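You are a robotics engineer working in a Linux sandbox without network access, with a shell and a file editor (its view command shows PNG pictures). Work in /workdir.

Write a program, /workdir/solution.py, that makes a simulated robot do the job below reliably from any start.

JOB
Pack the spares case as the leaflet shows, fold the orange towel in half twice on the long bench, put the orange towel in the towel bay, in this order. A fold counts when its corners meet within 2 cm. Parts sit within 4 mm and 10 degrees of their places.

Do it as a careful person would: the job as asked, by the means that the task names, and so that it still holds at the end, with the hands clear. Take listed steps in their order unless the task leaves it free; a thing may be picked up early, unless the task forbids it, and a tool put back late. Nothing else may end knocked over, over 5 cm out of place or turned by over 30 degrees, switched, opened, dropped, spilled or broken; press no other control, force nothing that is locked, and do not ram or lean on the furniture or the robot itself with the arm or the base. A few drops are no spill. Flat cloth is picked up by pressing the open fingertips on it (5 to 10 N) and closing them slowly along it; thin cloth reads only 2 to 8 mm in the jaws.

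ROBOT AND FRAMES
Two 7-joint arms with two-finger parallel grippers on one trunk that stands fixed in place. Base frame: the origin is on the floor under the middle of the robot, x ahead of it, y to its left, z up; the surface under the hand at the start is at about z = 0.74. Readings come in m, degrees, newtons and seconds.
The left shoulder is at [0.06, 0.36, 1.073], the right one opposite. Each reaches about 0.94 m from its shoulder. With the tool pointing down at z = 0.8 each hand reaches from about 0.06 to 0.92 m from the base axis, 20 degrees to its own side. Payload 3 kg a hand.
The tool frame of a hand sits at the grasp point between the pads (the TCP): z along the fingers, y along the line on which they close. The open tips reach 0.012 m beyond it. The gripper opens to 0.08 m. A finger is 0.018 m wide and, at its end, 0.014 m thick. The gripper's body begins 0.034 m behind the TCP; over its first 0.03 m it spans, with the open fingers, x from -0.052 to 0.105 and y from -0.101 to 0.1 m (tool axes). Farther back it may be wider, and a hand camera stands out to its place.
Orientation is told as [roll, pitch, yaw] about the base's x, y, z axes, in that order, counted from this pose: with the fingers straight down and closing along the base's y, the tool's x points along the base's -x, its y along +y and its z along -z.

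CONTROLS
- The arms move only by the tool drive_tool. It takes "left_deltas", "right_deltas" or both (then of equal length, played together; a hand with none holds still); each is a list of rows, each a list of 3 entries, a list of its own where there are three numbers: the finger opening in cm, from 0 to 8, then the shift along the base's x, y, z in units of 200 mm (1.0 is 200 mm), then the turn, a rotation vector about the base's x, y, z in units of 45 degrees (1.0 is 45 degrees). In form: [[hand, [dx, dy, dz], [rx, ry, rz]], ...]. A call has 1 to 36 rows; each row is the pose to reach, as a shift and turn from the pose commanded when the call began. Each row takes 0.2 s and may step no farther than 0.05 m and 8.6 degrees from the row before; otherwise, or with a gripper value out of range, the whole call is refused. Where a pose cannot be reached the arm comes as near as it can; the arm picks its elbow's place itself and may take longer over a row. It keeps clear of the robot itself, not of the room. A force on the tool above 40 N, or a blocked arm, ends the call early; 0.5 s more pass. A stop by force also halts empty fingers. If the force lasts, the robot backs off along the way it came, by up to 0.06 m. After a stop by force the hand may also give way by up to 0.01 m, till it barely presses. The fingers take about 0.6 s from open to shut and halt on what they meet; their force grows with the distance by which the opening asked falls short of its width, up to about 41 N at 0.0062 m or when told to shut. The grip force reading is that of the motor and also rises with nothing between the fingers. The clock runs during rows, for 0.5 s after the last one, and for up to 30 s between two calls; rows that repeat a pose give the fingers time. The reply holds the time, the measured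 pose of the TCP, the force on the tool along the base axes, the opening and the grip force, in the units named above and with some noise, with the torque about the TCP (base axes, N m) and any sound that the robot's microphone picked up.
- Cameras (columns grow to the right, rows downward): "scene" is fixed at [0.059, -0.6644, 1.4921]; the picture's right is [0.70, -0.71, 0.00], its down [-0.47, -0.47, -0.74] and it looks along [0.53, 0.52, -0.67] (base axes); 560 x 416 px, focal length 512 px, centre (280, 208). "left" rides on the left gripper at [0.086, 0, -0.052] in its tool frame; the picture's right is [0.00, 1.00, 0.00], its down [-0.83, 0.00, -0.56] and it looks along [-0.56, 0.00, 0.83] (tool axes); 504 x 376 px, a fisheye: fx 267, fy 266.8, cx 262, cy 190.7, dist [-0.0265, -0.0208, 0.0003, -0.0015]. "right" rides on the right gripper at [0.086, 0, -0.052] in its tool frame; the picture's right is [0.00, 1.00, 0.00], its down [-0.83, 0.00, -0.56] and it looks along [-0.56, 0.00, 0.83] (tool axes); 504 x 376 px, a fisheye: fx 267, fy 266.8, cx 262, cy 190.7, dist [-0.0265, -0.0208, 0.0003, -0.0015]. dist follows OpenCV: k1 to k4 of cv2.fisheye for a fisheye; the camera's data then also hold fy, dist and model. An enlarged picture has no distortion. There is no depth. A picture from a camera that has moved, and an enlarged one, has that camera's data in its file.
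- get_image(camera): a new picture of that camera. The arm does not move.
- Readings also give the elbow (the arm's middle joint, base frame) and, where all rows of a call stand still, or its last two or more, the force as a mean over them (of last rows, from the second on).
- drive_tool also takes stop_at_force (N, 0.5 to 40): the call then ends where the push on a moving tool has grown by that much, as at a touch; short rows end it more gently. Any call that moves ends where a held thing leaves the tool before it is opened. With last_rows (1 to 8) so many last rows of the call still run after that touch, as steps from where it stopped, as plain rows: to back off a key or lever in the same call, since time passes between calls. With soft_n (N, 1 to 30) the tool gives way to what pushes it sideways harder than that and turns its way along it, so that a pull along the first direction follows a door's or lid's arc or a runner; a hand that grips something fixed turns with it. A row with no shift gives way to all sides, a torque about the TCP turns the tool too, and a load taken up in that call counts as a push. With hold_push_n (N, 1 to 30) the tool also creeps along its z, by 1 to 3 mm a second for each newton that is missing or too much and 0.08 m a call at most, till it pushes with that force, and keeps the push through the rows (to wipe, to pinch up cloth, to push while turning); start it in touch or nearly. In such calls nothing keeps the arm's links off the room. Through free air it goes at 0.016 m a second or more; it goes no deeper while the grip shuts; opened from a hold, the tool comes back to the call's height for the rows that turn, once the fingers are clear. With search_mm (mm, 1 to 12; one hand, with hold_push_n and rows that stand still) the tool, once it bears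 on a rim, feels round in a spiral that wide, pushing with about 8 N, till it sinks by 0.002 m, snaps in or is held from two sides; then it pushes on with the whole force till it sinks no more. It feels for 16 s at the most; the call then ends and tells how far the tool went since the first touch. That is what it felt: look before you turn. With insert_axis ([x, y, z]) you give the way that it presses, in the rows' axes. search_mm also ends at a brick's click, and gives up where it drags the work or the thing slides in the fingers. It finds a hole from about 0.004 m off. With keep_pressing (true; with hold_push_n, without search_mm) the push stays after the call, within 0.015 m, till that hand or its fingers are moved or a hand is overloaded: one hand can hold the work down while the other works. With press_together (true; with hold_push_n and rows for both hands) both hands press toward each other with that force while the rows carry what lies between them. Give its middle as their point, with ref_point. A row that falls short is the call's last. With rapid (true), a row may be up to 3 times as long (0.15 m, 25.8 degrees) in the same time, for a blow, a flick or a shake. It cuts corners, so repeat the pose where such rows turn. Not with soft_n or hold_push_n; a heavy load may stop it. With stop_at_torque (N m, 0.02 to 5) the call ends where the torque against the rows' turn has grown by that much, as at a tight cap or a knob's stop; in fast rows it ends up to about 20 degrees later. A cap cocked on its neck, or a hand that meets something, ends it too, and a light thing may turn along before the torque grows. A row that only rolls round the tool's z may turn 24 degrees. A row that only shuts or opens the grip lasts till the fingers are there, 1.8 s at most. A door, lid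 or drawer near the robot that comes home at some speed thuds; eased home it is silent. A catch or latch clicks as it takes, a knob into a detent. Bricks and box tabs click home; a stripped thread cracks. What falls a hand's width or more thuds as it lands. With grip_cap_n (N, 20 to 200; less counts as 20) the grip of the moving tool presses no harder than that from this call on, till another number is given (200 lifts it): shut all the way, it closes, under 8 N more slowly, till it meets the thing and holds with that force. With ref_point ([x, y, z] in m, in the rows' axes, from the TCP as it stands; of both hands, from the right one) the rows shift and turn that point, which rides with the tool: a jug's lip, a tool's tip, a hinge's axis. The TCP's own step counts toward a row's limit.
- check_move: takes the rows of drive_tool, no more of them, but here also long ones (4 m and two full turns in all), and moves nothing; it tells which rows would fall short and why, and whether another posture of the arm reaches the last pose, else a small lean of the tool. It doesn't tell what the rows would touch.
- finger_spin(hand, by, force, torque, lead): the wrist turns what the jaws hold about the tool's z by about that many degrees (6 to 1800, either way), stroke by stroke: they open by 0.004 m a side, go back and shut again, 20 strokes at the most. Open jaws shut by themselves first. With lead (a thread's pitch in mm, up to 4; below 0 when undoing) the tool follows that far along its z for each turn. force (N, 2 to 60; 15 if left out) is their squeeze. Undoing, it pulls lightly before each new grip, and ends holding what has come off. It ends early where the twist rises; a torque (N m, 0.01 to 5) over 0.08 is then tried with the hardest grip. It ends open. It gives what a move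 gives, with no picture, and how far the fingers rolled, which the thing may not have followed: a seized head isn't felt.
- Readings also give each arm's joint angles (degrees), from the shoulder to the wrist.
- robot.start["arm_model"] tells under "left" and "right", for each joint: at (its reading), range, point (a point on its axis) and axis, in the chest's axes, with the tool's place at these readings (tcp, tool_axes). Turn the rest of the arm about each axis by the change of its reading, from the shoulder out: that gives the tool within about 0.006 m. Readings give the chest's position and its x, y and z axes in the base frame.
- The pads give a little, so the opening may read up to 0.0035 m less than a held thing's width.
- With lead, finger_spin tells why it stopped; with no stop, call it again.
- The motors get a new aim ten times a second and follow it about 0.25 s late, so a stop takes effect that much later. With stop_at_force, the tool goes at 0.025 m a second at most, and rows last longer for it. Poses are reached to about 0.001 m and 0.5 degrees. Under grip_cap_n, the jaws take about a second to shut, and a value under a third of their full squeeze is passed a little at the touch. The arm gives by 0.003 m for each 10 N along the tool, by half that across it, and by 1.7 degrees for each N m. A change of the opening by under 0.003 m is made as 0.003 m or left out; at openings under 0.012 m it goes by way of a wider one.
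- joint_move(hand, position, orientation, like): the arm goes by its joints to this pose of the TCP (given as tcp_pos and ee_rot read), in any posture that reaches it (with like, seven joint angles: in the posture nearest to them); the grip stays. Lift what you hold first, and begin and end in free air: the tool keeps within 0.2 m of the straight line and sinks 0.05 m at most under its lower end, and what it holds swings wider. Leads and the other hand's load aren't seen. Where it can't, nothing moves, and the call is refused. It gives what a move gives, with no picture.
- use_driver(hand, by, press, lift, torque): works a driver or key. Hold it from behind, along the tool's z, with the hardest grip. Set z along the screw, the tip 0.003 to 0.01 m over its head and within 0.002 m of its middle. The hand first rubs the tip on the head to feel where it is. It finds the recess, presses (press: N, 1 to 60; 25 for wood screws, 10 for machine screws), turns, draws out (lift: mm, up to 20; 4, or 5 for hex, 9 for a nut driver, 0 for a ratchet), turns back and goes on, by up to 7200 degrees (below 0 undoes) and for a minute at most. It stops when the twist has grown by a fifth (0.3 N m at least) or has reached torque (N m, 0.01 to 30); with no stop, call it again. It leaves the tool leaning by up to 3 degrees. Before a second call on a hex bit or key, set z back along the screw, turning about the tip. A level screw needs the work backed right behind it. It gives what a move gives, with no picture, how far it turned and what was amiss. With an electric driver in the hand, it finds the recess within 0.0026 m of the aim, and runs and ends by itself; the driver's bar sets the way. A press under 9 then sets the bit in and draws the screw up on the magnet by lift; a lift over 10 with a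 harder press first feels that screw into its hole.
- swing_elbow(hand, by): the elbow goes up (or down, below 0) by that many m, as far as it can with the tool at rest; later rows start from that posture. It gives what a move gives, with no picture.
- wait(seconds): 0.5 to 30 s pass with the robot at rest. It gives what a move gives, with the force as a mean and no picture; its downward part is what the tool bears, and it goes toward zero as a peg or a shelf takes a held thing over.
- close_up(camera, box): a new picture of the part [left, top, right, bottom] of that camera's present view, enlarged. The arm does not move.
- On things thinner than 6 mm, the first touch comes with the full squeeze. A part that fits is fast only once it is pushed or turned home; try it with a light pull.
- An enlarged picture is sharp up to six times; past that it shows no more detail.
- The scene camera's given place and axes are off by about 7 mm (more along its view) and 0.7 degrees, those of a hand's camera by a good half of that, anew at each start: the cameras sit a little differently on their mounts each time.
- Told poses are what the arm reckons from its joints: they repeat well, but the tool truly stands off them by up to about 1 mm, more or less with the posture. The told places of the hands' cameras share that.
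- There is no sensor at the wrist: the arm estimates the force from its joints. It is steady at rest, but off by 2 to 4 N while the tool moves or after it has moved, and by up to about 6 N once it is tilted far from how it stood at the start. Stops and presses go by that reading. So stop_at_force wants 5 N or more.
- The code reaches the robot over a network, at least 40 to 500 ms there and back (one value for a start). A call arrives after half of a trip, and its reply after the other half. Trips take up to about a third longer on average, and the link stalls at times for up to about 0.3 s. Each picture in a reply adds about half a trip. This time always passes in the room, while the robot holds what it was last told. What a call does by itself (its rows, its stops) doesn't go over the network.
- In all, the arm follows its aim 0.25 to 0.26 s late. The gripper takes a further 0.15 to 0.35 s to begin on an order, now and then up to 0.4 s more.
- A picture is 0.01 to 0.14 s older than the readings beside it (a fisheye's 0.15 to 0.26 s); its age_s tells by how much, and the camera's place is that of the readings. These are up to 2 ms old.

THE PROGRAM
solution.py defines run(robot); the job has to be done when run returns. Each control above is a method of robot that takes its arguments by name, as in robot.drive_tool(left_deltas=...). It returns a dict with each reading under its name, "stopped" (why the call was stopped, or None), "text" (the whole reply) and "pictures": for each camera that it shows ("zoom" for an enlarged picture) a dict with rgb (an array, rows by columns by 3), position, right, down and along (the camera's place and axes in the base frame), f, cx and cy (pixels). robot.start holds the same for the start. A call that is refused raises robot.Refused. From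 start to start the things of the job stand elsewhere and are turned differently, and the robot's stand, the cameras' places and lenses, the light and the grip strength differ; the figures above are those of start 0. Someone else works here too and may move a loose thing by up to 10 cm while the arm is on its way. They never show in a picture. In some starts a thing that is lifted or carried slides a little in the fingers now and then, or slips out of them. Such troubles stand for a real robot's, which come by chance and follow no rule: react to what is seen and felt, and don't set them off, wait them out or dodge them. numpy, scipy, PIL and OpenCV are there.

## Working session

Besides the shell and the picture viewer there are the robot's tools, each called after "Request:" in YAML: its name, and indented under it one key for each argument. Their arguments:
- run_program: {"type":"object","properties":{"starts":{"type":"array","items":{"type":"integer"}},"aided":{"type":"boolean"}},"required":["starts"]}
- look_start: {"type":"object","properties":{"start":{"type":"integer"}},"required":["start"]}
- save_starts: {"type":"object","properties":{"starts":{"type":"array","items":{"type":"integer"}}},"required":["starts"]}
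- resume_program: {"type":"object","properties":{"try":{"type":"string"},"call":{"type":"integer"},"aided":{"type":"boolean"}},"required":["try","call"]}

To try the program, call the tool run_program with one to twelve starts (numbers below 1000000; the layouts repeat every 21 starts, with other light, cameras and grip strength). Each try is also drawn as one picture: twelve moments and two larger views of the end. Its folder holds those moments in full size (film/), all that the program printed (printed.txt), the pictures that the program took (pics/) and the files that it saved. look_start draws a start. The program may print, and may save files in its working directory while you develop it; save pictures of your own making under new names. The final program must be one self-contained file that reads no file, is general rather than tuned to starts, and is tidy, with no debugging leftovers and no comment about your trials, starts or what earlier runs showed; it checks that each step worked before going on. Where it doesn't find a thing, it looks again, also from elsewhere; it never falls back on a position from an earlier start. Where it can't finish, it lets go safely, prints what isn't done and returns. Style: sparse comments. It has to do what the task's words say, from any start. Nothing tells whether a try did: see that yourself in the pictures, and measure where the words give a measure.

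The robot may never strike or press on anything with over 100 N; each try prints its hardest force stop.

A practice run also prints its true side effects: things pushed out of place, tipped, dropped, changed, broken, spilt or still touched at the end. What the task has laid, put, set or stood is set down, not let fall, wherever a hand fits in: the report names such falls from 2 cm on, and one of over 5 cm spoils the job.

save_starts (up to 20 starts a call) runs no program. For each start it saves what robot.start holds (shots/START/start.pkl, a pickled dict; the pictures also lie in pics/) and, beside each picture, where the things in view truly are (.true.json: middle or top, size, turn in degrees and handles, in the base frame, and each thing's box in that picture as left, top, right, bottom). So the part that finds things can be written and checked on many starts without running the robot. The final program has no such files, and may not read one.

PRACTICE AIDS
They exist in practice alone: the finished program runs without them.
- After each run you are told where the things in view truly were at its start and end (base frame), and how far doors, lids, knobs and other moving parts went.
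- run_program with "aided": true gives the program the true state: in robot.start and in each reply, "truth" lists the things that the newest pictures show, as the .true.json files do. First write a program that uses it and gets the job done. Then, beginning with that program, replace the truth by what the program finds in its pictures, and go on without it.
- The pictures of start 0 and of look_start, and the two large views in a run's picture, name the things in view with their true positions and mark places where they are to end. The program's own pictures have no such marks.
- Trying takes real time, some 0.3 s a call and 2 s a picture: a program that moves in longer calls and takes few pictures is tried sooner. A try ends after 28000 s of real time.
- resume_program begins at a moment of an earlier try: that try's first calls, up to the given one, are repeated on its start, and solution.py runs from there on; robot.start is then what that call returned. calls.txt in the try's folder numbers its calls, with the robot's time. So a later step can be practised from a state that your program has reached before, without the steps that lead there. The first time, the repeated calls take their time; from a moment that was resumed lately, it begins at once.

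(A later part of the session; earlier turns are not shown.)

```bash
cd /workdir && cat src/00_core.py
```

```text
"""Pack the spares case, fold the orange towel twice and lay it in the towel bay."""
import copy
import itertools
from typing import NamedTuple

import cv2
import numpy as np
from scipy import ndimage
from scipy.optimize import least_squares, minimize
from scipy.spatial.transform import Rotation

BENCH = 0.74
UP = np.array([0.0, 0.0, 1.0])
DOWNWARD = np.diag([-1.0, 1.0, -1.0])
SIDE = {"left": 1, "right": -1}
OTHER = {"left": "right", "right": "left"}
SHOULDER = {hand: np.array([0.06, 0.36 * side, 1.073]) for hand, side in SIDE.items()}
LENS, SIGHT = np.array([0.086, 0.0, -0.052]), np.array([-0.56, 0.0, 0.83])
TIP = 0.012
SAFE, TALLEST = 0.9, 0.825
ORIGIN = np.zeros(3), np.eye(3)
PLAY = 0.0045


class Trouble(Exception):
    """A step did not come off."""


# A picture that shows nothing of use can also end in an error of the arithmetic.
FAULTS = Trouble, ValueError, IndexError, ArithmeticError, cv2.error


# ---------------------------------------------------------------- geometry

def unit(v):
    v = np.asarray(v, float)
    return v / (np.linalg.norm(v, axis=-1, keepdims=True) + 1e-12)


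def norm(v):
    return np.linalg.norm(v, axis=-1)


def wrap(degrees):
    return (degrees + 180.0) % 360.0 - 180.0


def turn(vector):
    return Rotation.from_rotvec(np.reshape(vector, (-1, 3))).as_matrix().reshape(*np.shape(vector), 3)


def spin(degrees):
    c, s = np.cos(np.radians(degrees)), np.sin(np.radians(degrees))
    return np.array([[c, -s, 0], [s, c, 0], [0, 0, 1.0]])


def lean(degrees):
    c, s = np.cos(np.radians(degrees)), np.sin(np.radians(degrees))
    return np.array([[c, 0, s], [0, 1.0, 0], [-s, 0, c]])


def tool(yaw, pitch=0.0):
    """Tool axes; a positive pitch raises the camera's side."""
    return spin(yaw) @ lean(pitch) @ DOWNWARD


def heading(v):
    return np.degrees(np.arctan2(v[1], v[0]))


def bearing(degrees):
    return spin(degrees)[:, 0]


def at(xy, z):
    return np.array([xy[0], xy[1], z], float)


def angle(a, b):
    return np.degrees(np.arccos(np.clip(np.sum(unit(a) * unit(b), -1), -1, 1)))


def swing(a, b):
    """The rotation vector of the shortest turn from direction a to b."""
    axis = np.cross(a, b)
    if norm(axis) < 1e-9:
        axis = np.cross(a, [0.6, 0.8, 0.0])
    return unit(axis) * np.radians(angle(a, b))


def turn_between(Ra, Rb):
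    return Rotation.from_matrix(Rb @ Ra.T).as_rotvec()


def yaw_and_tilt(R):
    tilt = swing(-UP, R[:, 2])
    return heading(-(turn(-tilt) @ R)[:, 0]), tilt


# ---------------------------------------------------------------- pictures

class View:
    """A picture with the place of its camera."""

    def __init__(self, data, mount=np.zeros(6)):
        self.data = data
        self.rgb = np.ascontiguousarray(data["rgb"])
        self.shape = self.rgb.shape[:2]
        self.focal = np.array([data["f"], data.get("fy", data["f"])], float)
        self.centre = np.array([data["cx"], data["cy"]], float) - 0.5
        self.dist = data["dist"] if data.get("model") == "fisheye" else None
        u, _, vt = np.linalg.svd(np.array([data["right"], data["down"], data["along"]], float).T)
        self.told = np.array(data["position"], float), u @ vt
        self.hidden = np.zeros(self.shape, bool)
        self.maps = {}
        self.remount(mount)

    def remount(self, mount):
        position, axes = self.told
        self.eye = position + axes @ mount[:3]
        self.axes = axes @ turn(mount[3:])

    def project(self, points):
        c = (np.asarray(points) - self.eye) @ self.axes
        if self.dist is None:
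            return self.centre + self.focal * c[..., :2] / np.maximum(c[..., 2:], 1e-3)
        r = np.hypot(c[..., 0], c[..., 1]) + 1e-12
        t = np.minimum(np.arctan2(r, c[..., 2]), 1.4)
        bent = t * (1 + sum(k * t ** (2 * i + 2) for i, k in enumerate(self.dist)))
        return self.centre + self.focal * c[..., :2] * (bent / r)[..., None]

    def on_plane(self, z):
        """For an enlarged picture: the points at a height that its pixels show."""
        u, v = np.meshgrid(np.arange(self.shape[1]), np.arange(self.shape[0]))
        rays = np.dstack([(np.dstack([u, v]) - self.centre) / self.focal, np.ones(self.shape)]) @ self.axes.T
        return self.eye + rays * (z - self.eye[2]) / np.minimum(rays[..., 2:], -0.05)

    def inside(self, pixels, border=0):
        return ((pixels >= border) & (pixels <= np.array(self.shape[::-1]) - 1 - border)).all(-1)

    def sample(self, image, pixels):
        if not pixels.size:
            return np.zeros(pixels.shape[:-1] + image.shape[2:], image.dtype)
        got = cv2.remap(image, np.float32(pixels).reshape(-1, pixels.shape[-2], 2), None, cv2.INTER_LINEAR)
        return got.reshape(pixels.shape[:-1] + image.shape[2:])

    def colour(self):
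        if "colour" not in self.maps:
            self.maps["colour"] = cv2.GaussianBlur(np.float32(self.rgb), (0, 0), 0.8) / 255
        return self.maps["colour"]

    def tone(self):
        """Log ratios of red and of blue to green, and log brightness."""
        if "tone" not in self.maps:
            r, g, b = cv2.split(np.log(self.colour() + 0.02))
            self.maps["tone"] = cv2.merge([r - g, b - g, (r + g + b) / 3])
        return self.maps["tone"]

    def cover(self, *hulls):
        """The pixels within the convex hulls of sets of points."""
        mask = np.zeros(self.shape, np.uint8)
        for points in hulls:
            if ((points - self.eye) @ self.axes[:, 2]).min() > 0.005:
                cv2.fillConvexPoly(mask, cv2.convexHull(np.int32(self.project(points).clip(-9e3, 9e3))), 1)
        return mask > 0

    def sees(self, pixels, border=2):
        return self.inside(pixels, border) & (self.sample(self.hidden.view(np.uint8), pixels) == 0)


# ---------------------------------------------------------------- the arms

def box_corners(low, high):
    return np.array(list(itertools.product(*zip(low, high))))


def hand_boxes(opening):
    """The gripper as boxes (low corner, high corner) in the tool frame; the four of the fingers come first."""
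    g = opening / 2
    return np.array([
        [[-0.009, g, -0.012], [0.009, g + 0.0155, TIP]],
        [[-0.009, -g - 0.0155, -0.012], [0.009, -g, TIP]],
        [[-0.011, g + 0.004, -0.036], [0.011, g + 0.027, -0.010]],
        [[-0.011, -g - 0.027, -0.036], [0.011, -g - 0.004, -0.010]],
        [[-0.021, -0.103, -0.070], [0.021, 0.103, -0.034]],
        [[-0.032, -0.105, -0.130], [0.032, 0.105, -0.065]],
        [[-0.052, -0.018, -0.086], [-0.020, 0.018, -0.044]],
        [[0.076, -0.016, -0.087], [0.101, 0.016, -0.054]],
        [[0.076, -0.016, -0.087], [0.113, 0.016, -0.068]],
        [[0.020, -0.008, -0.102], [0.085, 0.008, -0.070]],
        [[-0.050, -0.050, -0.290], [0.050, 0.050, -0.110]],
        [[-0.066, -0.090, -0.160], [0.066, 0.090, -0.115]],
    ])


def hand_gaps(p, R, opening, points):
    """For stacks of poses: how far each box of the hand is from the nearest of some points."""
    points = points[norm(points - p.mean(0)) < 0.32 + norm(p - p.mean(0)).max()]
    boxes = hand_boxes(opening)
    if not len(points):
        return np.ones((len(p), len(boxes)))
    local = np.float32((points - p[:, None]) @ R)
    gaps = []
    for low, high in np.float32(boxes):
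        x, y, z = (np.maximum(low[k] - local[..., k], local[..., k] - high[k]) for k in range(3))
        outside = np.sqrt(np.maximum(x, 0) ** 2 + np.maximum(y, 0) ** 2 + np.maximum(z, 0) ** 2)
        gaps.append((outside + np.minimum(np.maximum(np.maximum(x, y), z), 0)).min(1))
    return np.array(gaps).T


def hide_hand(view):
    p, R = view.tool
    g = view.opening / 2
    pad = box_corners([-0.0095, g - 0.0007, -0.007], [0.0095, g + 0.0157, TIP])
    link = np.r_[box_corners([-0.01, g + 0.007, -0.007], [0.01, g + 0.017, -0.005]),
                 box_corners([-0.012, g + 0.017, -0.026], [0.012, g + 0.028, -0.021])]
    root = box_corners([-0.012, g + 0.011, -0.04], [0.012, g + 0.028, -0.021])
    body = [box_corners([-0.025, y, -0.06], [0.024, y + 0.03, -0.033]) for y in np.arange(-0.105, 0.1, 0.03)]
    pieces = [piece * [1, side, 1] for piece in (pad, link, root) for side in (1, -1)] + body
    view.hidden = view.cover(*[piece @ R.T + p for piece in pieces])


def posture(hand, p, R):
    """Wrist, elbow and joints 5 to 7 of an arm with its elbow up, for stacks of tool poses."""
    shoulder = SHOULDER[hand]
    upper, fore = 0.3266, 0.3928
    z = R[..., 2]
    flange = p - 0.207 * z
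    out = unit((flange - shoulder) * [1, 1, 0])
    offset = unit(np.cross(z, np.cross(out, UP)))
    for _ in range(8):
        wrist = flange - 0.088 * offset
        span = norm(wrist - shoulder)
        line = unit(wrist - shoulder)
        across = unit(np.cross(UP, line))
        over = np.cross(line, across)
        s = np.clip(span, 0.1, upper + fore - 1e-3)
        a = np.arccos((upper ** 2 + s ** 2 - fore ** 2) / (2 * upper * s))[..., None]
        b = np.arccos((fore ** 2 + s ** 2 - upper ** 2) / (2 * fore * s))[..., None] + 0.2116
        forearm = np.cos(b) * line - np.sin(b) * over
        offset = unit(offset + unit(forearm - np.sum(forearm * z, -1, keepdims=True) * z))
    elbow = shoulder + upper * (np.cos(a) * line + np.sin(a) * over)
    hinge = np.cross(offset, z)
    q7 = np.degrees(np.arctan2(np.sum(offset * R[..., 1], -1), -np.sum(offset * R[..., 0], -1)))
    return wrist, elbow, span, angle(hinge, across), angle(forearm, z), wrap(SIDE[hand] * -q7 + 45) - 45


def strain(hand, p, R, nearest=0.3):
    """How awkward tool poses are for an arm: 0 is easy, 1 and more is out of reach."""
    _, _, span, q5, q6, q7 = posture(hand, p, R)
    return np.max([(span - 0.62) / 0.09, 1 + (nearest - span) / 0.1, (q5 - 45) / 70, (29 - q6) / 32, (q6 - 115) / 40,
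                   (np.abs(q7 + 45) - 115) / 42, 0 * span], axis=0)


def arms_apart(left, right):
    """The room between the forearms and wrists of the two arms, for stacks of their tool poses."""
    t = np.linspace(0, 1, 7)[:, None]
    links = []
    for hand, (p, R) in zip(SIDE, (left, right)):
        wrist, elbow, tip, z = (v[..., None, :] for v in (*posture(hand, p, R)[:2], p, R[..., 2]))
        links.append(np.concatenate([elbow + t * (wrist - elbow), tip - (0.14 + 0.12 * t) * z], -2))
    return norm(links[0][..., None, :] - links[1][..., None, :, :]).min((-1, -2)) - 0.11


def leaning(hand, p, R, degrees):
    """Tool axes with the fingers leaning away from the shoulder, which stretches the reach."""
    axis = np.cross(unit((p - SHOULDER[hand]) * [1, 1, 0]), UP)
    return turn(np.radians(degrees) * axis) @ R


def eased(hand, p, R, limit=0.7):
    """The tool's axes, leaning no more than the reach calls for."""
    leans = np.array(sorted(range(-24, 40, 3), key=abs))
    options = leaning(hand, p, R, leans[:, None])
    load = strain(hand, np.tile(p, (len(options), 1)), options)
    return options[np.argmin(np.maximum(load, limit) + 0.003 * np.abs(leans))]


def viewpoint(hand, eye, target, yaw):
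    """The easiest tool pose, turned little from a yaw, with the camera at an eye and facing a target; and its cost."""
    yaws = np.arange(0, 360, 15)
    R = np.array([turn(swing(tool(y) @ SIGHT, target - eye)) @ tool(y) for y in yaws])
    p = eye - R @ LENS
    cost = np.maximum(strain(hand, p, R), 0.5) + 0.001 * np.abs(wrap(yaws - yaw)) + 0.004 * angle(R[..., 2], -UP)
    return (p[cost.argmin()], R[cost.argmin()]), cost.min()


def route(hand, start, end, t):
    """Poses at the fractions t of the way between two, turning so that the wrist stays within its range."""
    (yaw0, tilt0), (yaw1, tilt1) = yaw_and_tilt(start[1]), yaw_and_tilt(end[1])
    middle0, middle1 = (heading(p - SHOULDER[hand]) - 45 * SIDE[hand] for p in (start[0], end[0]))
    wound0, wound1 = SIDE[hand] * (posture(hand, *map(np.array, zip(start, end)))[-1] + 45)
    sweep = (wound1 + wrap(yaw1 - middle1 - wound1)) - (wound0 + wrap(yaw0 - middle0 - wound0)) + wrap(middle1 - middle0)
    if abs(sweep) > 335 and norm((end[0] - start[0])[:2]) < 0.1:
        sweep = wrap(sweep)
    t = np.asarray(t)[:, None]
    R = turn(tilt0 + t * (tilt1 - tilt0)) @ turn(np.radians(yaw0 + t * sweep) * UP) @ DOWNWARD
    return start[0] + t * (end[0] - start[0]), R


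def rows_needed(hand, start, end):
    _, R = route(hand, start, end, np.linspace(0, 1, 13))
    turning = np.degrees(norm(Rotation.from_matrix(R[1:] @ R[:-1].transpose(0, 2, 1)).as_rotvec())).max() * 12
    return max(norm(end[0] - start[0]) / 0.048, turning / 8.2)


class Rig:
    """The robot's controls in terms of poses in the base frame."""

    def __init__(self, robot):
        self.robot = robot
        self.now = robot.start
        self.asked = {hand: 0.08 for hand in SIDE}
        self.mount = {hand: np.zeros(6) for hand in SIDE}
        self.lens = {}
        for hand in SIDE:
            data = robot.start["pictures"][hand]
            p, R = self.pose(hand)
            local = {key: R.T @ data[key] for key in ("right", "down", "along")}
            self.lens[hand] = View({**data, **local, "position": R.T @ (data["position"] - p)})

    def pose(self, hand):
        R = Rotation.from_euler("xyz", self.now[hand + "_ee_rot"], degrees=True).as_matrix() @ DOWNWARD
        return np.array(self.now[hand + "_tcp_pos"], float), R

    def opening(self, hand):
        return self.now[hand + "_opening"]

    def wait(self, seconds):
        self.now = self.robot.wait(seconds=seconds)

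    def drive(self, rows, **options):
        """Play rows of (position, axes, opening) for one or both hands; returns why they were stopped, if they were."""
        count = len(next(iter(rows.values())))
        for first in range(0, count, 36):
            deltas = {}
            for hand, poses in rows.items():
                p0, R0 = poses[first - 1][:2] if first else self.pose(hand)
                deltas[hand + "_deltas"] = [
                    [float(np.clip(g * 100, 0, 8)), ((p - p0) / 0.2).tolist(),
                     (np.degrees(turn_between(R0, R)) / 45).tolist()] for p, R, g in poses[first:first + 36]]
                self.asked[hand] = poses[first:first + 36][-1][2]
            try:
                self.now = self.robot.drive_tool(**deltas, **options)
            except self.robot.Refused as refusal:
                raise Trouble(f"a move was refused ({refusal})") from None
            if self.now["stopped"] or "out of reach" in self.now["text"]:
                return self.now["stopped"] or "out of reach"
        return None

    def move_both(self, stops, grip=None, pace=1.0, rest=0, **options):
        """Move hands through as many stops each, in step."""
        rows = {hand: [] for hand in stops}
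        paths = [[self.pose(hand), *stops[hand]] for hand in stops]
        for legs in zip(*[list(zip(path, path[1:])) for path in paths]):
            count = int(max(rows_needed(hand, *leg) for hand, leg in zip(stops, legs)) / pace) + 1
            for hand, leg in zip(stops, legs):
                g = self.asked[hand] if grip is None else grip
                rows[hand] += [(p, R, g) for p, R in zip(*route(hand, *leg, np.arange(1, count + 1) / count))]
        return self.drive({hand: poses + poses[-1:] * rest for hand, poses in rows.items()}, **options)

    def move(self, hand, *stops, **options):
        return self.move_both({hand: stops}, **options)

    def go(self, stops, **options):
        """Like move_both, for free air: a move that is cut short is an error."""
        stopped = self.move_both(stops, **options)
        if stopped:
            raise Trouble(f"a move was cut short ({stopped})")

    def over(self, hand, height=SAFE):
        p, R = self.pose(hand)
        return at(p, max(p[2], height)), R

    def park(self, *hands):
        """Take empty hands up and out to their sides, with the elbows up."""
        homes = {hand: (np.array([0.4, 0.63 * SIDE[hand], 1.05]), tool(0)) for hand in hands}
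        away = [hand for hand in hands if self.miss(hand, *homes[hand]) > 0.02]
        if away and self.move_both({hand: [self.over(hand), homes[hand]] for hand in away}):
            for hand in away:
                self.move(hand, self.over(hand))
                self.move(hand, homes[hand])
        for hand in away:
            bent = np.abs(self.now[hand + "_joint angles"])[[2, 4]].max() > 65
            if (bent or self.miss(hand, *homes[hand]) > 0.02) and not self.unwind(hand, *homes[hand]):
                raise Trouble(f"the {hand} arm cannot be parked")

    def unwind(self, hand, p, R):
        """Go by the joints to a pose, with the elbow up and a little outward; whether the arm could."""
        wrist, *_, q7 = posture(hand, p, R)
        like = [-SIDE[hand] * heading(wrist - SHOULDER[hand]) - 24, 30, 22, 115, -20, 40, q7 + 14]
        angles = Rotation.from_matrix(R @ DOWNWARD).as_euler("xyz", degrees=True)
        try:
            self.now = self.robot.joint_move(hand=hand, position=p.tolist(), orientation=angles.tolist(),
                                             like=[float(q) for q in like])
        except self.robot.Refused:
            return False
        return True

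    def untwist(self, hand):
        """Put an empty arm right if its wrist has got wound the other way round."""
        if abs(self.now[hand + "_joint angles"][6] - posture(hand, *self.pose(hand))[-1]) > 100:
            self.move(hand, self.over(hand))
            p = self.pose(hand)[0] + 0.03 * UP
            self.unwind(hand, p, tool(heading(p - SHOULDER[hand])))

    def gather(self, poses, grip):
        """Bring both hands near some poses, a little to their own sides, with the elbows out of each other's way."""
        spots = {hand: at(p, SAFE + 0.02) + [0, 0.07 * SIDE[hand], 0] for hand, (p, _) in poses.items()}
        wide = {hand: (p, eased(hand, p, poses[hand][1])) for hand, p in spots.items()}
        self.move_both({hand: [self.over(hand), wide[hand]] for hand in SIDE}, grip)
        for hand in SIDE:
            if not 3 < self.now[hand + "_joint angles"][2] < 70 or self.miss(hand, *wide[hand]) > 0.02:
                self.unwind(hand, *wide[hand])

    def set_grip(self, hands, openings, **options):
        return self.drive({hand: [(*self.pose(hand), g) for g in openings] for hand in hands}, **options)

    def miss(self, hand, p, R):
        """How far the hand is from a pose, in m, with a degree counted as a millimetre."""
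        p0, R0 = self.pose(hand)
        return max(norm(p - p0), np.degrees(norm(turn_between(R0, R))) / 1000)

    def face(self, hand, eye, target, yaw=None):
        """Bring an empty hand's camera to an eye, or as near as the arm reaches."""
        self.untwist(hand)
        pose, _ = viewpoint(hand, eye, target, yaw_and_tilt(self.pose(hand)[1])[0] if yaw is None else yaw)
        stopped = self.move(hand, self.over(hand), pose, grip=0.08, rest=2)
        if stopped == "out of reach":
            self.wait(0.5)
        elif stopped:
            raise Trouble(f"a move was cut short ({stopped})")

    def look(self, hand, centre=None, radius=None):
        """A picture from a hand's camera: the whole of it, or enlarged about a point."""
        p, R = self.pose(hand)
        if centre is None:
            data = self.robot.get_image(camera=hand)["pictures"][hand]
        else:
            lens = self.lens[hand]
            local = R.T @ (centre - p)
            half = int(np.clip(lens.focal[0] * np.arctan(radius / norm(local - lens.eye)), 42, 150))
            u, v = np.clip(lens.project(local), half, np.array(lens.shape[::-1]) - half).astype(int).tolist()
            data = self.robot.close_up(camera=hand, box=[u - half, v - half, u + half, v + half])["pictures"]["zoom"]
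        view = View(data, self.mount[hand])
        view.hand, view.tool, view.opening = hand, (p, R), self.opening(hand)
        hide_hand(view)
        return view
```

```bash
cd /workdir && cat src/60_cloth.py src/35_survey.py src/30_site.py
```

```text
# ---------------------------------------------------------------- seeing the towel

EDGE, LAYER = 0.275, 0.006


def sides(corners):
    return norm(corners - np.roll(corners, 1, axis=0))


def onto(outline, point, way):
    """A point moved along a way onto an outline."""
    return point + (outline[norm(outline - point).argmin()] - point) @ way * way


class Corner:
    """A tip of the towel's outline: the directions and lengths of its two edges, and how like a real corner it is."""

    def __init__(self, point, ways, lengths, score):
        self.point, self.ways, self.lengths, self.score = point, ways, lengths, score
        self.inward = unit(ways[0] + ways[1])


class Cloth:
    """The towel from above: its outline, and its height over the bench from the parallax of its weave."""
    CELL, HALF, PITCH = 0.00125, 0.27, 0.002

    def __init__(self, views, middle, level):
        self.views = views
        steps = np.arange(-self.HALF, self.HALF, self.CELL)
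        self.origin = middle[:2] - self.HALF
        self.xy = np.dstack(np.meshgrid(middle[0] + steps, middle[1] + steps))
        votes, sights, bench, kinds, weaves = 0, 0, True, [], []
        for view in views:
            pixels = view.project(self.plane(level))
            tone = view.tone() - wood_tone(view.sample(view.tone(), pixels)[view.sees(pixels)])
            orange = (tone[..., 0] > 0.15) & (tone[..., 1] < 0.05) & (tone[..., 1] > -0.75)
            wood = norm(tone[..., :2]) < 0.1
            plain = ndimage.binary_erosion(orange, iterations=3) | ndimage.binary_erosion(wood, iterations=5)
            grey = np.log(np.float32(view.rgb).mean(-1) + 5)
            weaves.append(np.tanh((blur(grey, 0.7) - blur(grey, 2.2)) / 0.015) * (plain & ~view.hidden))
            kinds.append((orange, wood))
        self.align(views, [weave * orange for weave, (orange, _) in zip(weaves, kinds)], level)
        for view, (orange, wood) in zip(views, kinds):
            pixels = view.project(self.plane(level))
            seen = view.sees(pixels)
            votes += seen * view.sample(np.float32(orange), pixels)
            sights += seen
            bench &= seen & (view.sample(np.float32(wood), pixels) > 0.5)
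        mask = cv2.morphologyEx(np.uint8(votes > 0.6 * sights), cv2.MORPH_OPEN, np.ones((3, 3)))
        contours, _ = cv2.findContours(mask, cv2.RETR_EXTERNAL, cv2.CHAIN_APPROX_NONE)
        contour = max(contours, key=cv2.contourArea, default=None)
        self.area = 0 if contour is None else cv2.contourArea(contour) * self.CELL ** 2
        if self.area < 0.004:
            raise Trouble("the towel is not in sight")
        self.mask = cv2.drawContours(np.zeros_like(mask), [contour], 0, 1, -1) > 0
        self.whole = not (ndimage.binary_dilation(self.mask, iterations=3) & ~ndimage.binary_erosion(sights > 0)).any()
        self.centre = at(self.xy[self.mask].mean(0), BENCH)
        self.outline = self.trace(self.origin + contour[:, 0] * self.CELL)
        self.height = self.relief(views, weaves, ndimage.binary_erosion(bench, iterations=16))
        self.corners = self.find_corners()

    def plane(self, height):
        return np.dstack([self.xy, np.full(self.xy.shape[:2], BENCH + height)])

    def align(self, views, weaves, level):
        """Shift the cameras a little, so that the weave moves only along the lines between them."""
        layers = [np.float32(view.sample(weave, view.project(self.plane(level)))) for view, weave in zip(views, weaves)]
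        rows, errors = np.zeros((3, 3, 3)), []
        for row, (i, j) in zip(rows, itertools.combinations(range(3), 2)):
            match = cv2.matchTemplate(layers[i], layers[j][16:-16, 16:-16], cv2.TM_CCORR)
            match = cv2.resize(match, None, fx=5, fy=5, interpolation=cv2.INTER_CUBIC)
            shift = at((np.array(cv2.minMaxLoc(match)[3]) - 82) / 5 * self.CELL, 0)
            row[j] = unit(np.cross(UP, views[j].eye - views[i].eye))
            row[i] = -row[j]
            errors.append(shift @ row[j])
        if np.abs(errors).max() < 0.007:
            for view, shift in zip(views, np.linalg.lstsq(rows.reshape(3, 9), errors)[0].reshape(3, 3)):
                view.eye = view.eye + shift

    def trace(self, points):
        """Evenly spaced points, anticlockwise."""
        if cv2.contourArea(np.float32(points), True) < 0:
            points = points[::-1]
        points = ndimage.gaussian_filter1d(points, 1.2, axis=0, mode="wrap")
        run = np.r_[0, np.cumsum(norm(np.diff(points, axis=0)))]
        even = np.arange(0, run[-1], self.PITCH)
        return np.c_[np.interp(even, run, points[:, 0]), np.interp(even, run, points[:, 1]), np.full(len(even), BENCH)]

    def relief(self, views, weaves, wood):
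        levels = np.arange(-0.008, 0.052, 0.0015)
        match = []
        for level in levels:
            layers = [view.sample(weave, view.project(self.plane(level))) for view, weave in zip(views, weaves)]
            power = sum(layer ** 2 for layer in layers)
            agreement = blur(sum(layers) ** 2 - power, 3.2) / (blur(power, 3.2) + 0.05)
            match.append(agreement + 0.7 * blur(agreement, 8))
        match = np.array(match)
        fine = np.arange(levels[0], 0.008, 0.0002)
        on_wood = ndimage.map_coordinates(match[:, wood].sum(1), [(fine - levels[0]) / 0.0015])
        return ndimage.median_filter(levels[match.argmax(0)], 5) - fine[on_wood.argmax()]

    def read(self, grid, points):
        cells = np.rint((np.asarray(points)[..., :2] - self.origin) / self.CELL).astype(int).clip(0, len(grid) - 1)
        return grid[cells[..., 1], cells[..., 0]]

    def find_corners(self):
        line = self.outline
        ahead, behind = (unit(np.roll(line, -k, axis=0) - line) for k in (11, -11))
        tip = np.where(np.cross(ahead, behind)[:, 2] > 0, angle(ahead, behind), 180)
        corners = []
        for i in np.nonzero((tip < 128) & (tip == ndimage.minimum_filter1d(tip, 17, mode="wrap")))[0]:
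            edges = [line[(i + sign * np.arange(140)) % len(line)] for sign in (1, -1)]
            ways = [unit(side[13:20].mean(0) - side[3:8].mean(0)) for side in edges]
            point = line[i] - 0.001 * unit(ways[0] + ways[1])
            lengths, rough = [], 0
            for side, way in zip(edges, ways):
                along = unit(side[8:] - side[:-8])
                bent = angle(along[2:], unit(side[10:] - point)) > 28
                lengths.append(norm(side[(bent.argmax() if bent.any() else 130) + 6] - point))
                rough += np.abs((side[2:20] - point) @ np.cross(UP, way)).mean()
            patch = [point + a * ways[0] + b * ways[1] for a in (0.01, 0.02, 0.03) for b in (0.01, 0.02, 0.03)]
            thick = max(np.median(self.read(self.height, patch)) - 0.007, 0)
            score = np.exp(-((angle(*ways) - 90) / 20) ** 2 - (rough / 0.006) ** 2) / (1 + (thick / 0.005) ** 2)
            corners.append(Corner(point, ways, lengths, score))
        return corners

    def quad(self):
        """Corners of the four straight sides that fit the outline, and how far the outline strays from them."""
        line = self.outline[:, :2]
        box = cv2.boxPoints(cv2.minAreaRect(np.float32(line))).astype(float)
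        lines = []
        for a, b in zip(box, np.roll(box, -1, axis=0)):
            along = unit(b - a)
            run, off = (line - a) @ along / norm(b - a), np.abs((line - a) @ [-along[1], along[0]])
            near = line[(run > 0.1) & (run < 0.9) & (off < 0.03)]
            if len(near) < 10:
                return np.c_[box, np.full(4, BENCH)], 1.0
            vx, vy, x, y = cv2.fitLine(np.float32(near), cv2.DIST_L1, 0, 1e-4, 1e-3).ravel()
            lines.append([-vy, vx, vx * y - vy * x])
        lines = np.array(lines, float)
        corners = np.array([np.linalg.lstsq(lines[[i - 1, i], :2], lines[[i - 1, i], 2])[0] for i in range(4)])
        stray = max(norm(line - corners[:, None]).min(1).max(), np.abs(line @ lines[:, :2].T - lines[:, 2]).min(1).max())
        return np.c_[corners, np.full(4, BENCH)], stray

    def oblong(self, short, long):
        """Whether the outline is a fair rectangle of about this size."""
        corners, stray = self.quad()
        lengths = np.sort(sides(corners))
        return stray < 0.02 and np.abs(lengths - [short, short, long, long]).max() < 0.028

    def square(self):
        """The four tips of the towel if it lies flat, else None."""
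        corners, stray = self.quad()
        if stray < 0.014 and len(self.corners) > 3:
            tips = np.array([corner.point for corner in self.corners])
            tips = tips[norm(tips - corners[:, None]).argmin(1)]
            if norm(tips - corners).max() < 0.018 and sides(tips).min() > 0.925 * EDGE:
                return tips
        return None

    def tips(self, ways, level):
        """At the corner that two ways point to: how far along each the top layer's tip lies, and the outermost tip."""
        corner = self.outline[(self.outline @ ways.sum(0)).argmax()]
        outer = (self.outline[norm(self.outline - corner) < 0.024] @ ways.T).max(0) - 0.001
        top = outer.copy()
        for k in (0, 1, 0):
            top[k] = outer[k]
            top[k] -= self.top_edge(at(top @ ways, BENCH + level), -ways[k], -ways[1 - k]) + 0.001
        return top, outer

    def top_edge(self, origin, inward, along):
        """How far inward from a point the edge of the top layer lies: the first sharp line met on the way out."""
        depths, slants = np.arange(0.06, -0.016, -0.0005), np.linspace(-0.35, 0.35, 15)
        run = np.linspace(0.006, 0.034, 40)
        points = origin + (depths[:, None] + slants[:, None, None] * run)[..., None] * inward + run[:, None] * along
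        power = 0
        for view in self.views:
            tone = view.sample(view.tone(), view.project(points)).mean(2)
            fine, broad = (ndimage.gaussian_filter1d(tone, width, axis=1, order=1) for width in (1.2, 3))
            power += ndimage.maximum_filter1d(((fine - broad) ** 2).sum(-1), 3, axis=1)
        strength = np.sqrt(power.max(0))
        peaks = (strength == ndimage.maximum_filter1d(strength, 11)) & (strength > 4 * np.percentile(strength, 35))
        return depths[peaks.argmax()]
# ---------------------------------------------------------------- surveying the bench

class Mosaic:
    """The colours on the bench's plane, gathered from wide pictures."""
    CELL = 0.005

    def __init__(self, views):
        x, y = np.meshgrid(np.arange(0, 1.3, self.CELL), np.arange(-1.1, 0.9, self.CELL), indexing="ij")
        self.points = np.dstack([x, y, np.full(x.shape, BENCH + 0.006)])
        self.views, self.maps, self.wood, total = views, dict.fromkeys(COLOURS, 0), {}, 1e-6
        for view in views:
            pixels = view.project(self.points)
            seen, tone = view.sees(pixels), view.sample(view.tone(), pixels)
            weight = np.float32(seen * (0.4 / norm(self.points - view.eye)) ** 6)
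            wood = self.wood[view.hand] = wood_tone(tone[seen & (norm(self.points - [0.6, -0.15, BENCH]) < 0.45)])
            for name, share in classify(tone, wood).items():
                self.maps[name] = self.maps[name] + weight * share
            total = total + weight
        self.seen = np.float32(total > 1e-3)
        self.maps = {name: share / total * self.seen for name, share in self.maps.items()}

    def best_place(self, half, yaws, pattern, allowed=True):
        """The slab on which a pattern, pairs of a map and its weights at local points, scores best; and its score."""
        cell = 2 * self.CELL
        steps = np.arange(-int(norm(np.array(half)) / cell) - 5, int(norm(np.array(half)) / cell) + 6) * cell
        grid, best = np.dstack([*np.meshgrid(steps, steps, indexing="ij"), np.zeros((len(steps),) * 2)]), (-np.inf,)
        for yaw in yaws:
            slab, score, mass = Slab([0, 0], yaw, half), 0, 0
            for image, weights in pattern(slab.local(grid), slab.distance(grid)):
                score += cv2.filter2D(blur(image, 1)[::2, ::2], -1, np.float32(weights), borderType=cv2.BORDER_CONSTANT)
                mass += np.abs(weights).sum()
            score = np.where(np.broadcast_to(allowed, self.seen.shape)[::2, ::2], score / mass, -1)
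            best = max(best, (score.max(), yaw, score.argmax()))
        return Slab(self.points[::2, ::2].reshape(-1, 3)[best[2]], best[1], half), best[0]

    def sign(self, *names):
        return 2 * sum(self.maps[name] for name in names) - self.seen


def band(d, low, high):
    return 1.0 * ((d > low) & (d < high))


def snap_slab(slab, views, outline, reaches, feature=None, mount=None, firm=False):
    """Fit a slab to its edges, and how well it fits. Given the camera's mount, refine that too, in place."""
    def placed(x):
        return Slab(slab.centre[:2] + x[:2], slab.yaw + np.degrees(x[2]), slab.half)

    def edges(x, view):
        return *outline(placed(x).local(view.eye)), view.eye[2] - BENCH + 0.03

    def project(x, view, points):
        if mount is not None:
            view.remount(mount + x[3:])
        return view.project(placed(x).world(points))

    def prior(x):
        if mount is None:
            return x / ([0.002, 0.002, 0.003] if firm else 0.03)
        fingers = (views[0].tool[0] - views[0].told[0]) @ views[0].told[1]
        return np.r_[x[:3] / 0.03, (x[3:6] + np.cross(x[6:], fingers)) / 0.0004, x[6:] / 0.006]

    x, support = snap(np.zeros(3 if mount is None else 9), views, edges, project, reaches, prior, feature)
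    if mount is not None:
        mount += x[3:]
        for view in views:
            view.remount(mount)
    return placed(x), mean_support(support)


def rectangle(half, z):
    points, tangents = rounded_box(*half, 0.002, 0.008)
    return lambda eye: (points + z * UP, tangents)


def yellowness(view):
    warm = view.colour()[..., :2].mean(-1)
    return 0.5 * (warm - view.colour()[..., 2]) / (warm + 0.2)


def foam_edges(empty):
    """The edges between the dark foam and the yellow case that show from an eye: in the empty pockets and round it."""
    def outline(eye):
        points, tangents = rounded_box(*FOAM_HALF, 0.008, 0.004)
        facing = np.cross(tangents, unit((eye - points - FOAM_MIDDLE) * [1, 1, 0]))[:, 2]
        shown = (np.abs(tangents).max(1) > 0.999) & (np.abs(facing) > 0.1)
        found = [((points + FOAM_MIDDLE + np.where(facing > 0, FOAM, RIM)[:, None] * UP)[shown], -tangents[shown])]
        for shape in empty:
            middle, half = at(shape.pocket, 0), shape.pocket[2] + np.array([shape.stretch[0], 0])
            points, tangents = rounded_box(*half, half[1] if shape.round else 0.003, 0.002)
            far = np.cross(tangents, eye - points - middle)[:, 2] > 0
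            points = points + middle + np.where(far, FLOOR, FOAM)[:, None] * UP
            other, rim = (points + (eye - points) * ((z - points[:, 2]) / (eye - points)[:, 2])[:, None]
                          for z in (np.where(far, FOAM, FLOOR), RIM))
            shown = (norm((other - middle)[:, :2] / (half - 0.001)) < 1) & (
                np.abs(rim - FOAM_MIDDLE)[:, :2] < FOAM_HALF - 0.002).all(1)
            found.append((points[shown], tangents[shown]))
        return tuple(np.concatenate(column) for column in zip(*found))
    return outline


def offsets(reach, count):
    steps = np.linspace(-reach, reach, count)
    return np.array([[x, y, 0] for x in steps for y in steps])


def fit_case(case, views, empty, reach, mount=None):
    """Search round a rough place of the case for its pockets and fit it to them."""
    outline, shifts, options = foam_edges(empty), offsets(reach, 2 * int(reach / 0.003) + 1), []
    edges = [(view, blur(yellowness(view), 2), *outline(case.local(view.eye))) for view in views]
    for yaw in case.yaw + np.linspace(-250, 250, 9) * reach:
        slab, score = Slab(case.world(FOAM_MIDDLE) - spin(yaw) @ FOAM_MIDDLE, yaw, CASE_HALF), 0
        for view, image, points, tangents in edges:
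            for side in (1, -1):
                beside = slab.world(points + side * 0.0025 * np.cross(UP, tangents))[::3]
                score += side * view.sample(image, view.project(beside + shifts[:, None])).sum(1)
        options.append((score.max(), Slab(slab.centre + shifts[score.argmax()], yaw, CASE_HALF)))
    rough = max(options, key=lambda option: option[0])[1]
    return snap_slab(rough, views, outline, [0.005, 0.003, 0.002, 0.0015], yellowness, mount)


def find_case(mosaic, bench):
    outside = bench.distance(mosaic.points) > 0
    yellow, grey = mosaic.sign("yellow", "brass"), np.where(outside, -1, mosaic.sign("grey", "brown"))
    case, score = mosaic.best_place(CASE_HALF, range(0, 360, 4), lambda p, d: [
        (yellow, band(d, -1, 0) * ((p[..., 1] > -0.01) | (d > -0.008)) - band(d, 0.008, 0.04)),
        (grey, 0.7 * band(d, -1, -0.008) * (p[..., 1] < -0.01))])
    if score < 0.45:
        raise Trouble("the case is not in sight")
    return case


def find_towel(mosaic, bench):
    orange = (mosaic.maps["towel"] + mosaic.maps["orange"] > 0.5) & (bench.distance(mosaic.points) < 0)
    labels, _ = ndimage.label(ndimage.binary_opening(orange, iterations=2))
    sizes = np.bincount(labels.ravel())[1:] * mosaic.CELL ** 2
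    if sizes.max(initial=0) < 0.004:
        raise Trouble("the towel is not in sight")
    return mosaic.points[labels == 1 + sizes.argmax()]


def find_site(mosaic):
    """The bench, the board, the case, the leaflet and the towel, as far as wide pictures tell."""
    views = mosaic.views
    wood, grey = mosaic.sign("wood"), mosaic.sign("grey")
    corner, _ = mosaic.best_place((0.4, BENCH_HALF[1]), range(-150, -29, 2), lambda p, d: [
        (wood, (band(d, -0.03, 0) - band(d, 0, 0.03)) * (p[..., 0] < 0.36) * (p[..., 1] < 0.3))])
    bench = Slab(corner.world([BENCH_HALF[0] - 0.4, 0, 0]), corner.yaw, BENCH_HALF)
    points, tangents = rounded_box(*BENCH_HALF, 0.002, 0.01)
    near = (points[:, 0] < 0) & (points[:, 1] < 0.2)
    bench, _ = snap_slab(bench, views, lambda eye: (points[near] + BENCH * UP, tangents[near]), [0.02, 0.01, 0.006])
    inside = bench.distance(mosaic.points) < 0
    board, score = mosaic.best_place(BOARD_HALF, range(0, 180, 3), lambda p, d: [
        (grey * inside, band(d, -1, 0)), (wood * inside, 1.5 * band(d, 0, 0.025))], inside)
    if score < 0.45:
        raise Trouble("the board is not in sight")
    case = find_case(mosaic, bench)
    board, _ = snap_slab(board, views, rectangle(BOARD_HALF, BOARD_TOP), [0.012, 0.006, 0.004])
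    free = inside & (board.distance(mosaic.points) > 0.03) & (case.distance(mosaic.points) > 0.03)
    leaflet, score = mosaic.best_place(LEAFLET_HALF, bench.yaw + np.arange(-45, 46, 3), lambda p, d: [
        (wood * free, (band(d, 0, 0.03) - band(d, -0.03, 0)) * (p[..., 1] < -0.06))], free)
    site = Site(bench, board, case, leaflet if score > 0.4 else None, mosaic.wood)
    site.towel = find_towel(mosaic, bench)
    return site


def overview(rig, aside=0.0):
    """Wide pictures of the bench from both hands."""
    views = []
    for x, y, pitch in ((0.44, 0.28, 20), (0.52, 0.2, -4)):
        rig.go({hand: [rig.over(hand), (np.array([x, y * side - 0.06 + aside, 1.15]), tool(0, pitch))]
                for hand, side in SIDE.items()}, rest=2)
        views += [rig.look(hand) for hand in SIDE]
    return views


def look_round(rig, find):
    """Find something in wide pictures, taking them from other places if need be."""
    for aside in (0, 0.1, -0.1):
        try:
            return find(Mosaic(overview(rig, aside)))
        except FAULTS as trouble:
            last = trouble
    raise last


def circle(rig, hand, middle, distance, targets, radius):
    """Enlarged pictures of some targets from three sides of a point."""
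    rig.park(OTHER[hand])
    views, yaw = [], heading(middle - SHOULDER[hand])
    for side in (-85, 0, 85)[::SIDE[hand]]:
        eye = middle + distance * (0.92 * UP - 0.42 * bearing(yaw + side))
        rig.face(hand, eye, middle, yaw + side)
        views += [rig.look(hand, target, radius) for target in targets]
    return views
# ---------------------------------------------------------------- the bench and what stands on it

BENCH_HALF, BOARD_HALF, CASE_HALF, LEAFLET_HALF = (0.95, 0.399), (0.08, 0.155), (0.098, 0.176), (0.21, 0.095)
BOARD_TOP, FLOOR, FOAM, RIM = BENCH + 0.008, BENCH + 0.005, BENCH + 0.017, BENCH + 0.03
BAY, FOAM_MIDDLE, FOAM_HALF = np.array([0, 0.082, FLOOR]), np.array([0, -0.091, 0]), np.array([0.094, 0.08])


class Slab:
    """A rectangle on the bench; its own frame keeps the base frame's heights."""

    def __init__(self, centre, yaw, half):
        self.centre, self.yaw, self.half = at(centre, 0), yaw, np.array(half)
        self.axes = spin(yaw)

    def world(self, points):
        return np.asarray(points) @ self.axes.T + self.centre

    def local(self, points):
        return (points - self.centre) @ self.axes

    def distance(self, points):
        d = np.abs(self.local(points)[..., :2]) - self.half
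        return norm(np.maximum(d, 0)) + np.minimum(d.max(-1), 0)

    def corners(self, z):
        return self.world(box_corners([*-self.half, z], [*self.half, z]))

    def border(self, z, spacing=0.008):
        return self.world(rounded_box(*self.half, 0.002, spacing)[0] + z * UP)


class Site:
    """Where things are. The case's y points to its towel bay, the bench's and the leaflet's away from the robot."""

    def __init__(self, bench, board, case, leaflet, wood):
        self.bench, self.board, self.case, self.leaflet, self.wood = bench, board, case, leaflet, wood
        self.parts = {}
        self.towel = np.zeros((0, 3))

    def seat(self, shape):
        """A shape in its pocket."""
        return Part(shape, self.case.world(at(shape.pocket, FLOOR + shape.height / 2)), self.case.axes)

    def seated(self, part):
        seat = self.seat(part.shape)
        askew = 0 if part.shape.round else 90 - abs(90 - angle(part.axes[:, 0], seat.axes[:, 0]))
        return norm(part.centre - seat.centre) < 0.005 and max(part.tilt(), askew) < 7

    def leaflet_face(self):
        return self.leaflet.world([[x, -0.095 + 0.134 * t, BENCH + 0.265 * t]
                                   for x in np.linspace(-0.21, 0.21, 22) for t in np.linspace(0, 1, 16)])

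    def leaflet_hull(self):
        return self.leaflet.world([[x, y, z] for x in (-0.225, 0.225)
                                   for y, z in ((-0.105, BENCH), (0.11, BENCH), (0.04, BENCH + 0.28))])

    def obstacles(self):
        divider = [[x, -0.009, RIM] for x in np.arange(-0.09, 0.1, 0.008)]
        points = [self.case.border(RIM), self.case.border(RIM - 0.012), self.case.world(divider)]
        points += [Slab(self.board.centre, self.board.yaw, self.board.half - inset).border(BOARD_TOP) for inset in (0, 0.02)]
        if self.leaflet:
            points.append(self.leaflet_face())
        return np.concatenate(points + [part.skin() for part in self.parts.values()])

    def room(self, points):
        """The distance to the nearest thing that stands on the bench, or to its edge."""
        slabs = [slab.distance(points) for slab in (self.board, self.case, self.leaflet) if slab]
        return np.min(slabs + [-self.bench.distance(points)], axis=0)

    def spots(self, spacing=0.015):
        """A grid of free points on the bench in front of the robot."""
        grid = np.array([[x, y, BENCH] for x in np.arange(0.3, 0.85, spacing) for y in np.arange(-0.4, 0.3, spacing)])
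        return grid[self.room(grid) > 0.03]
```

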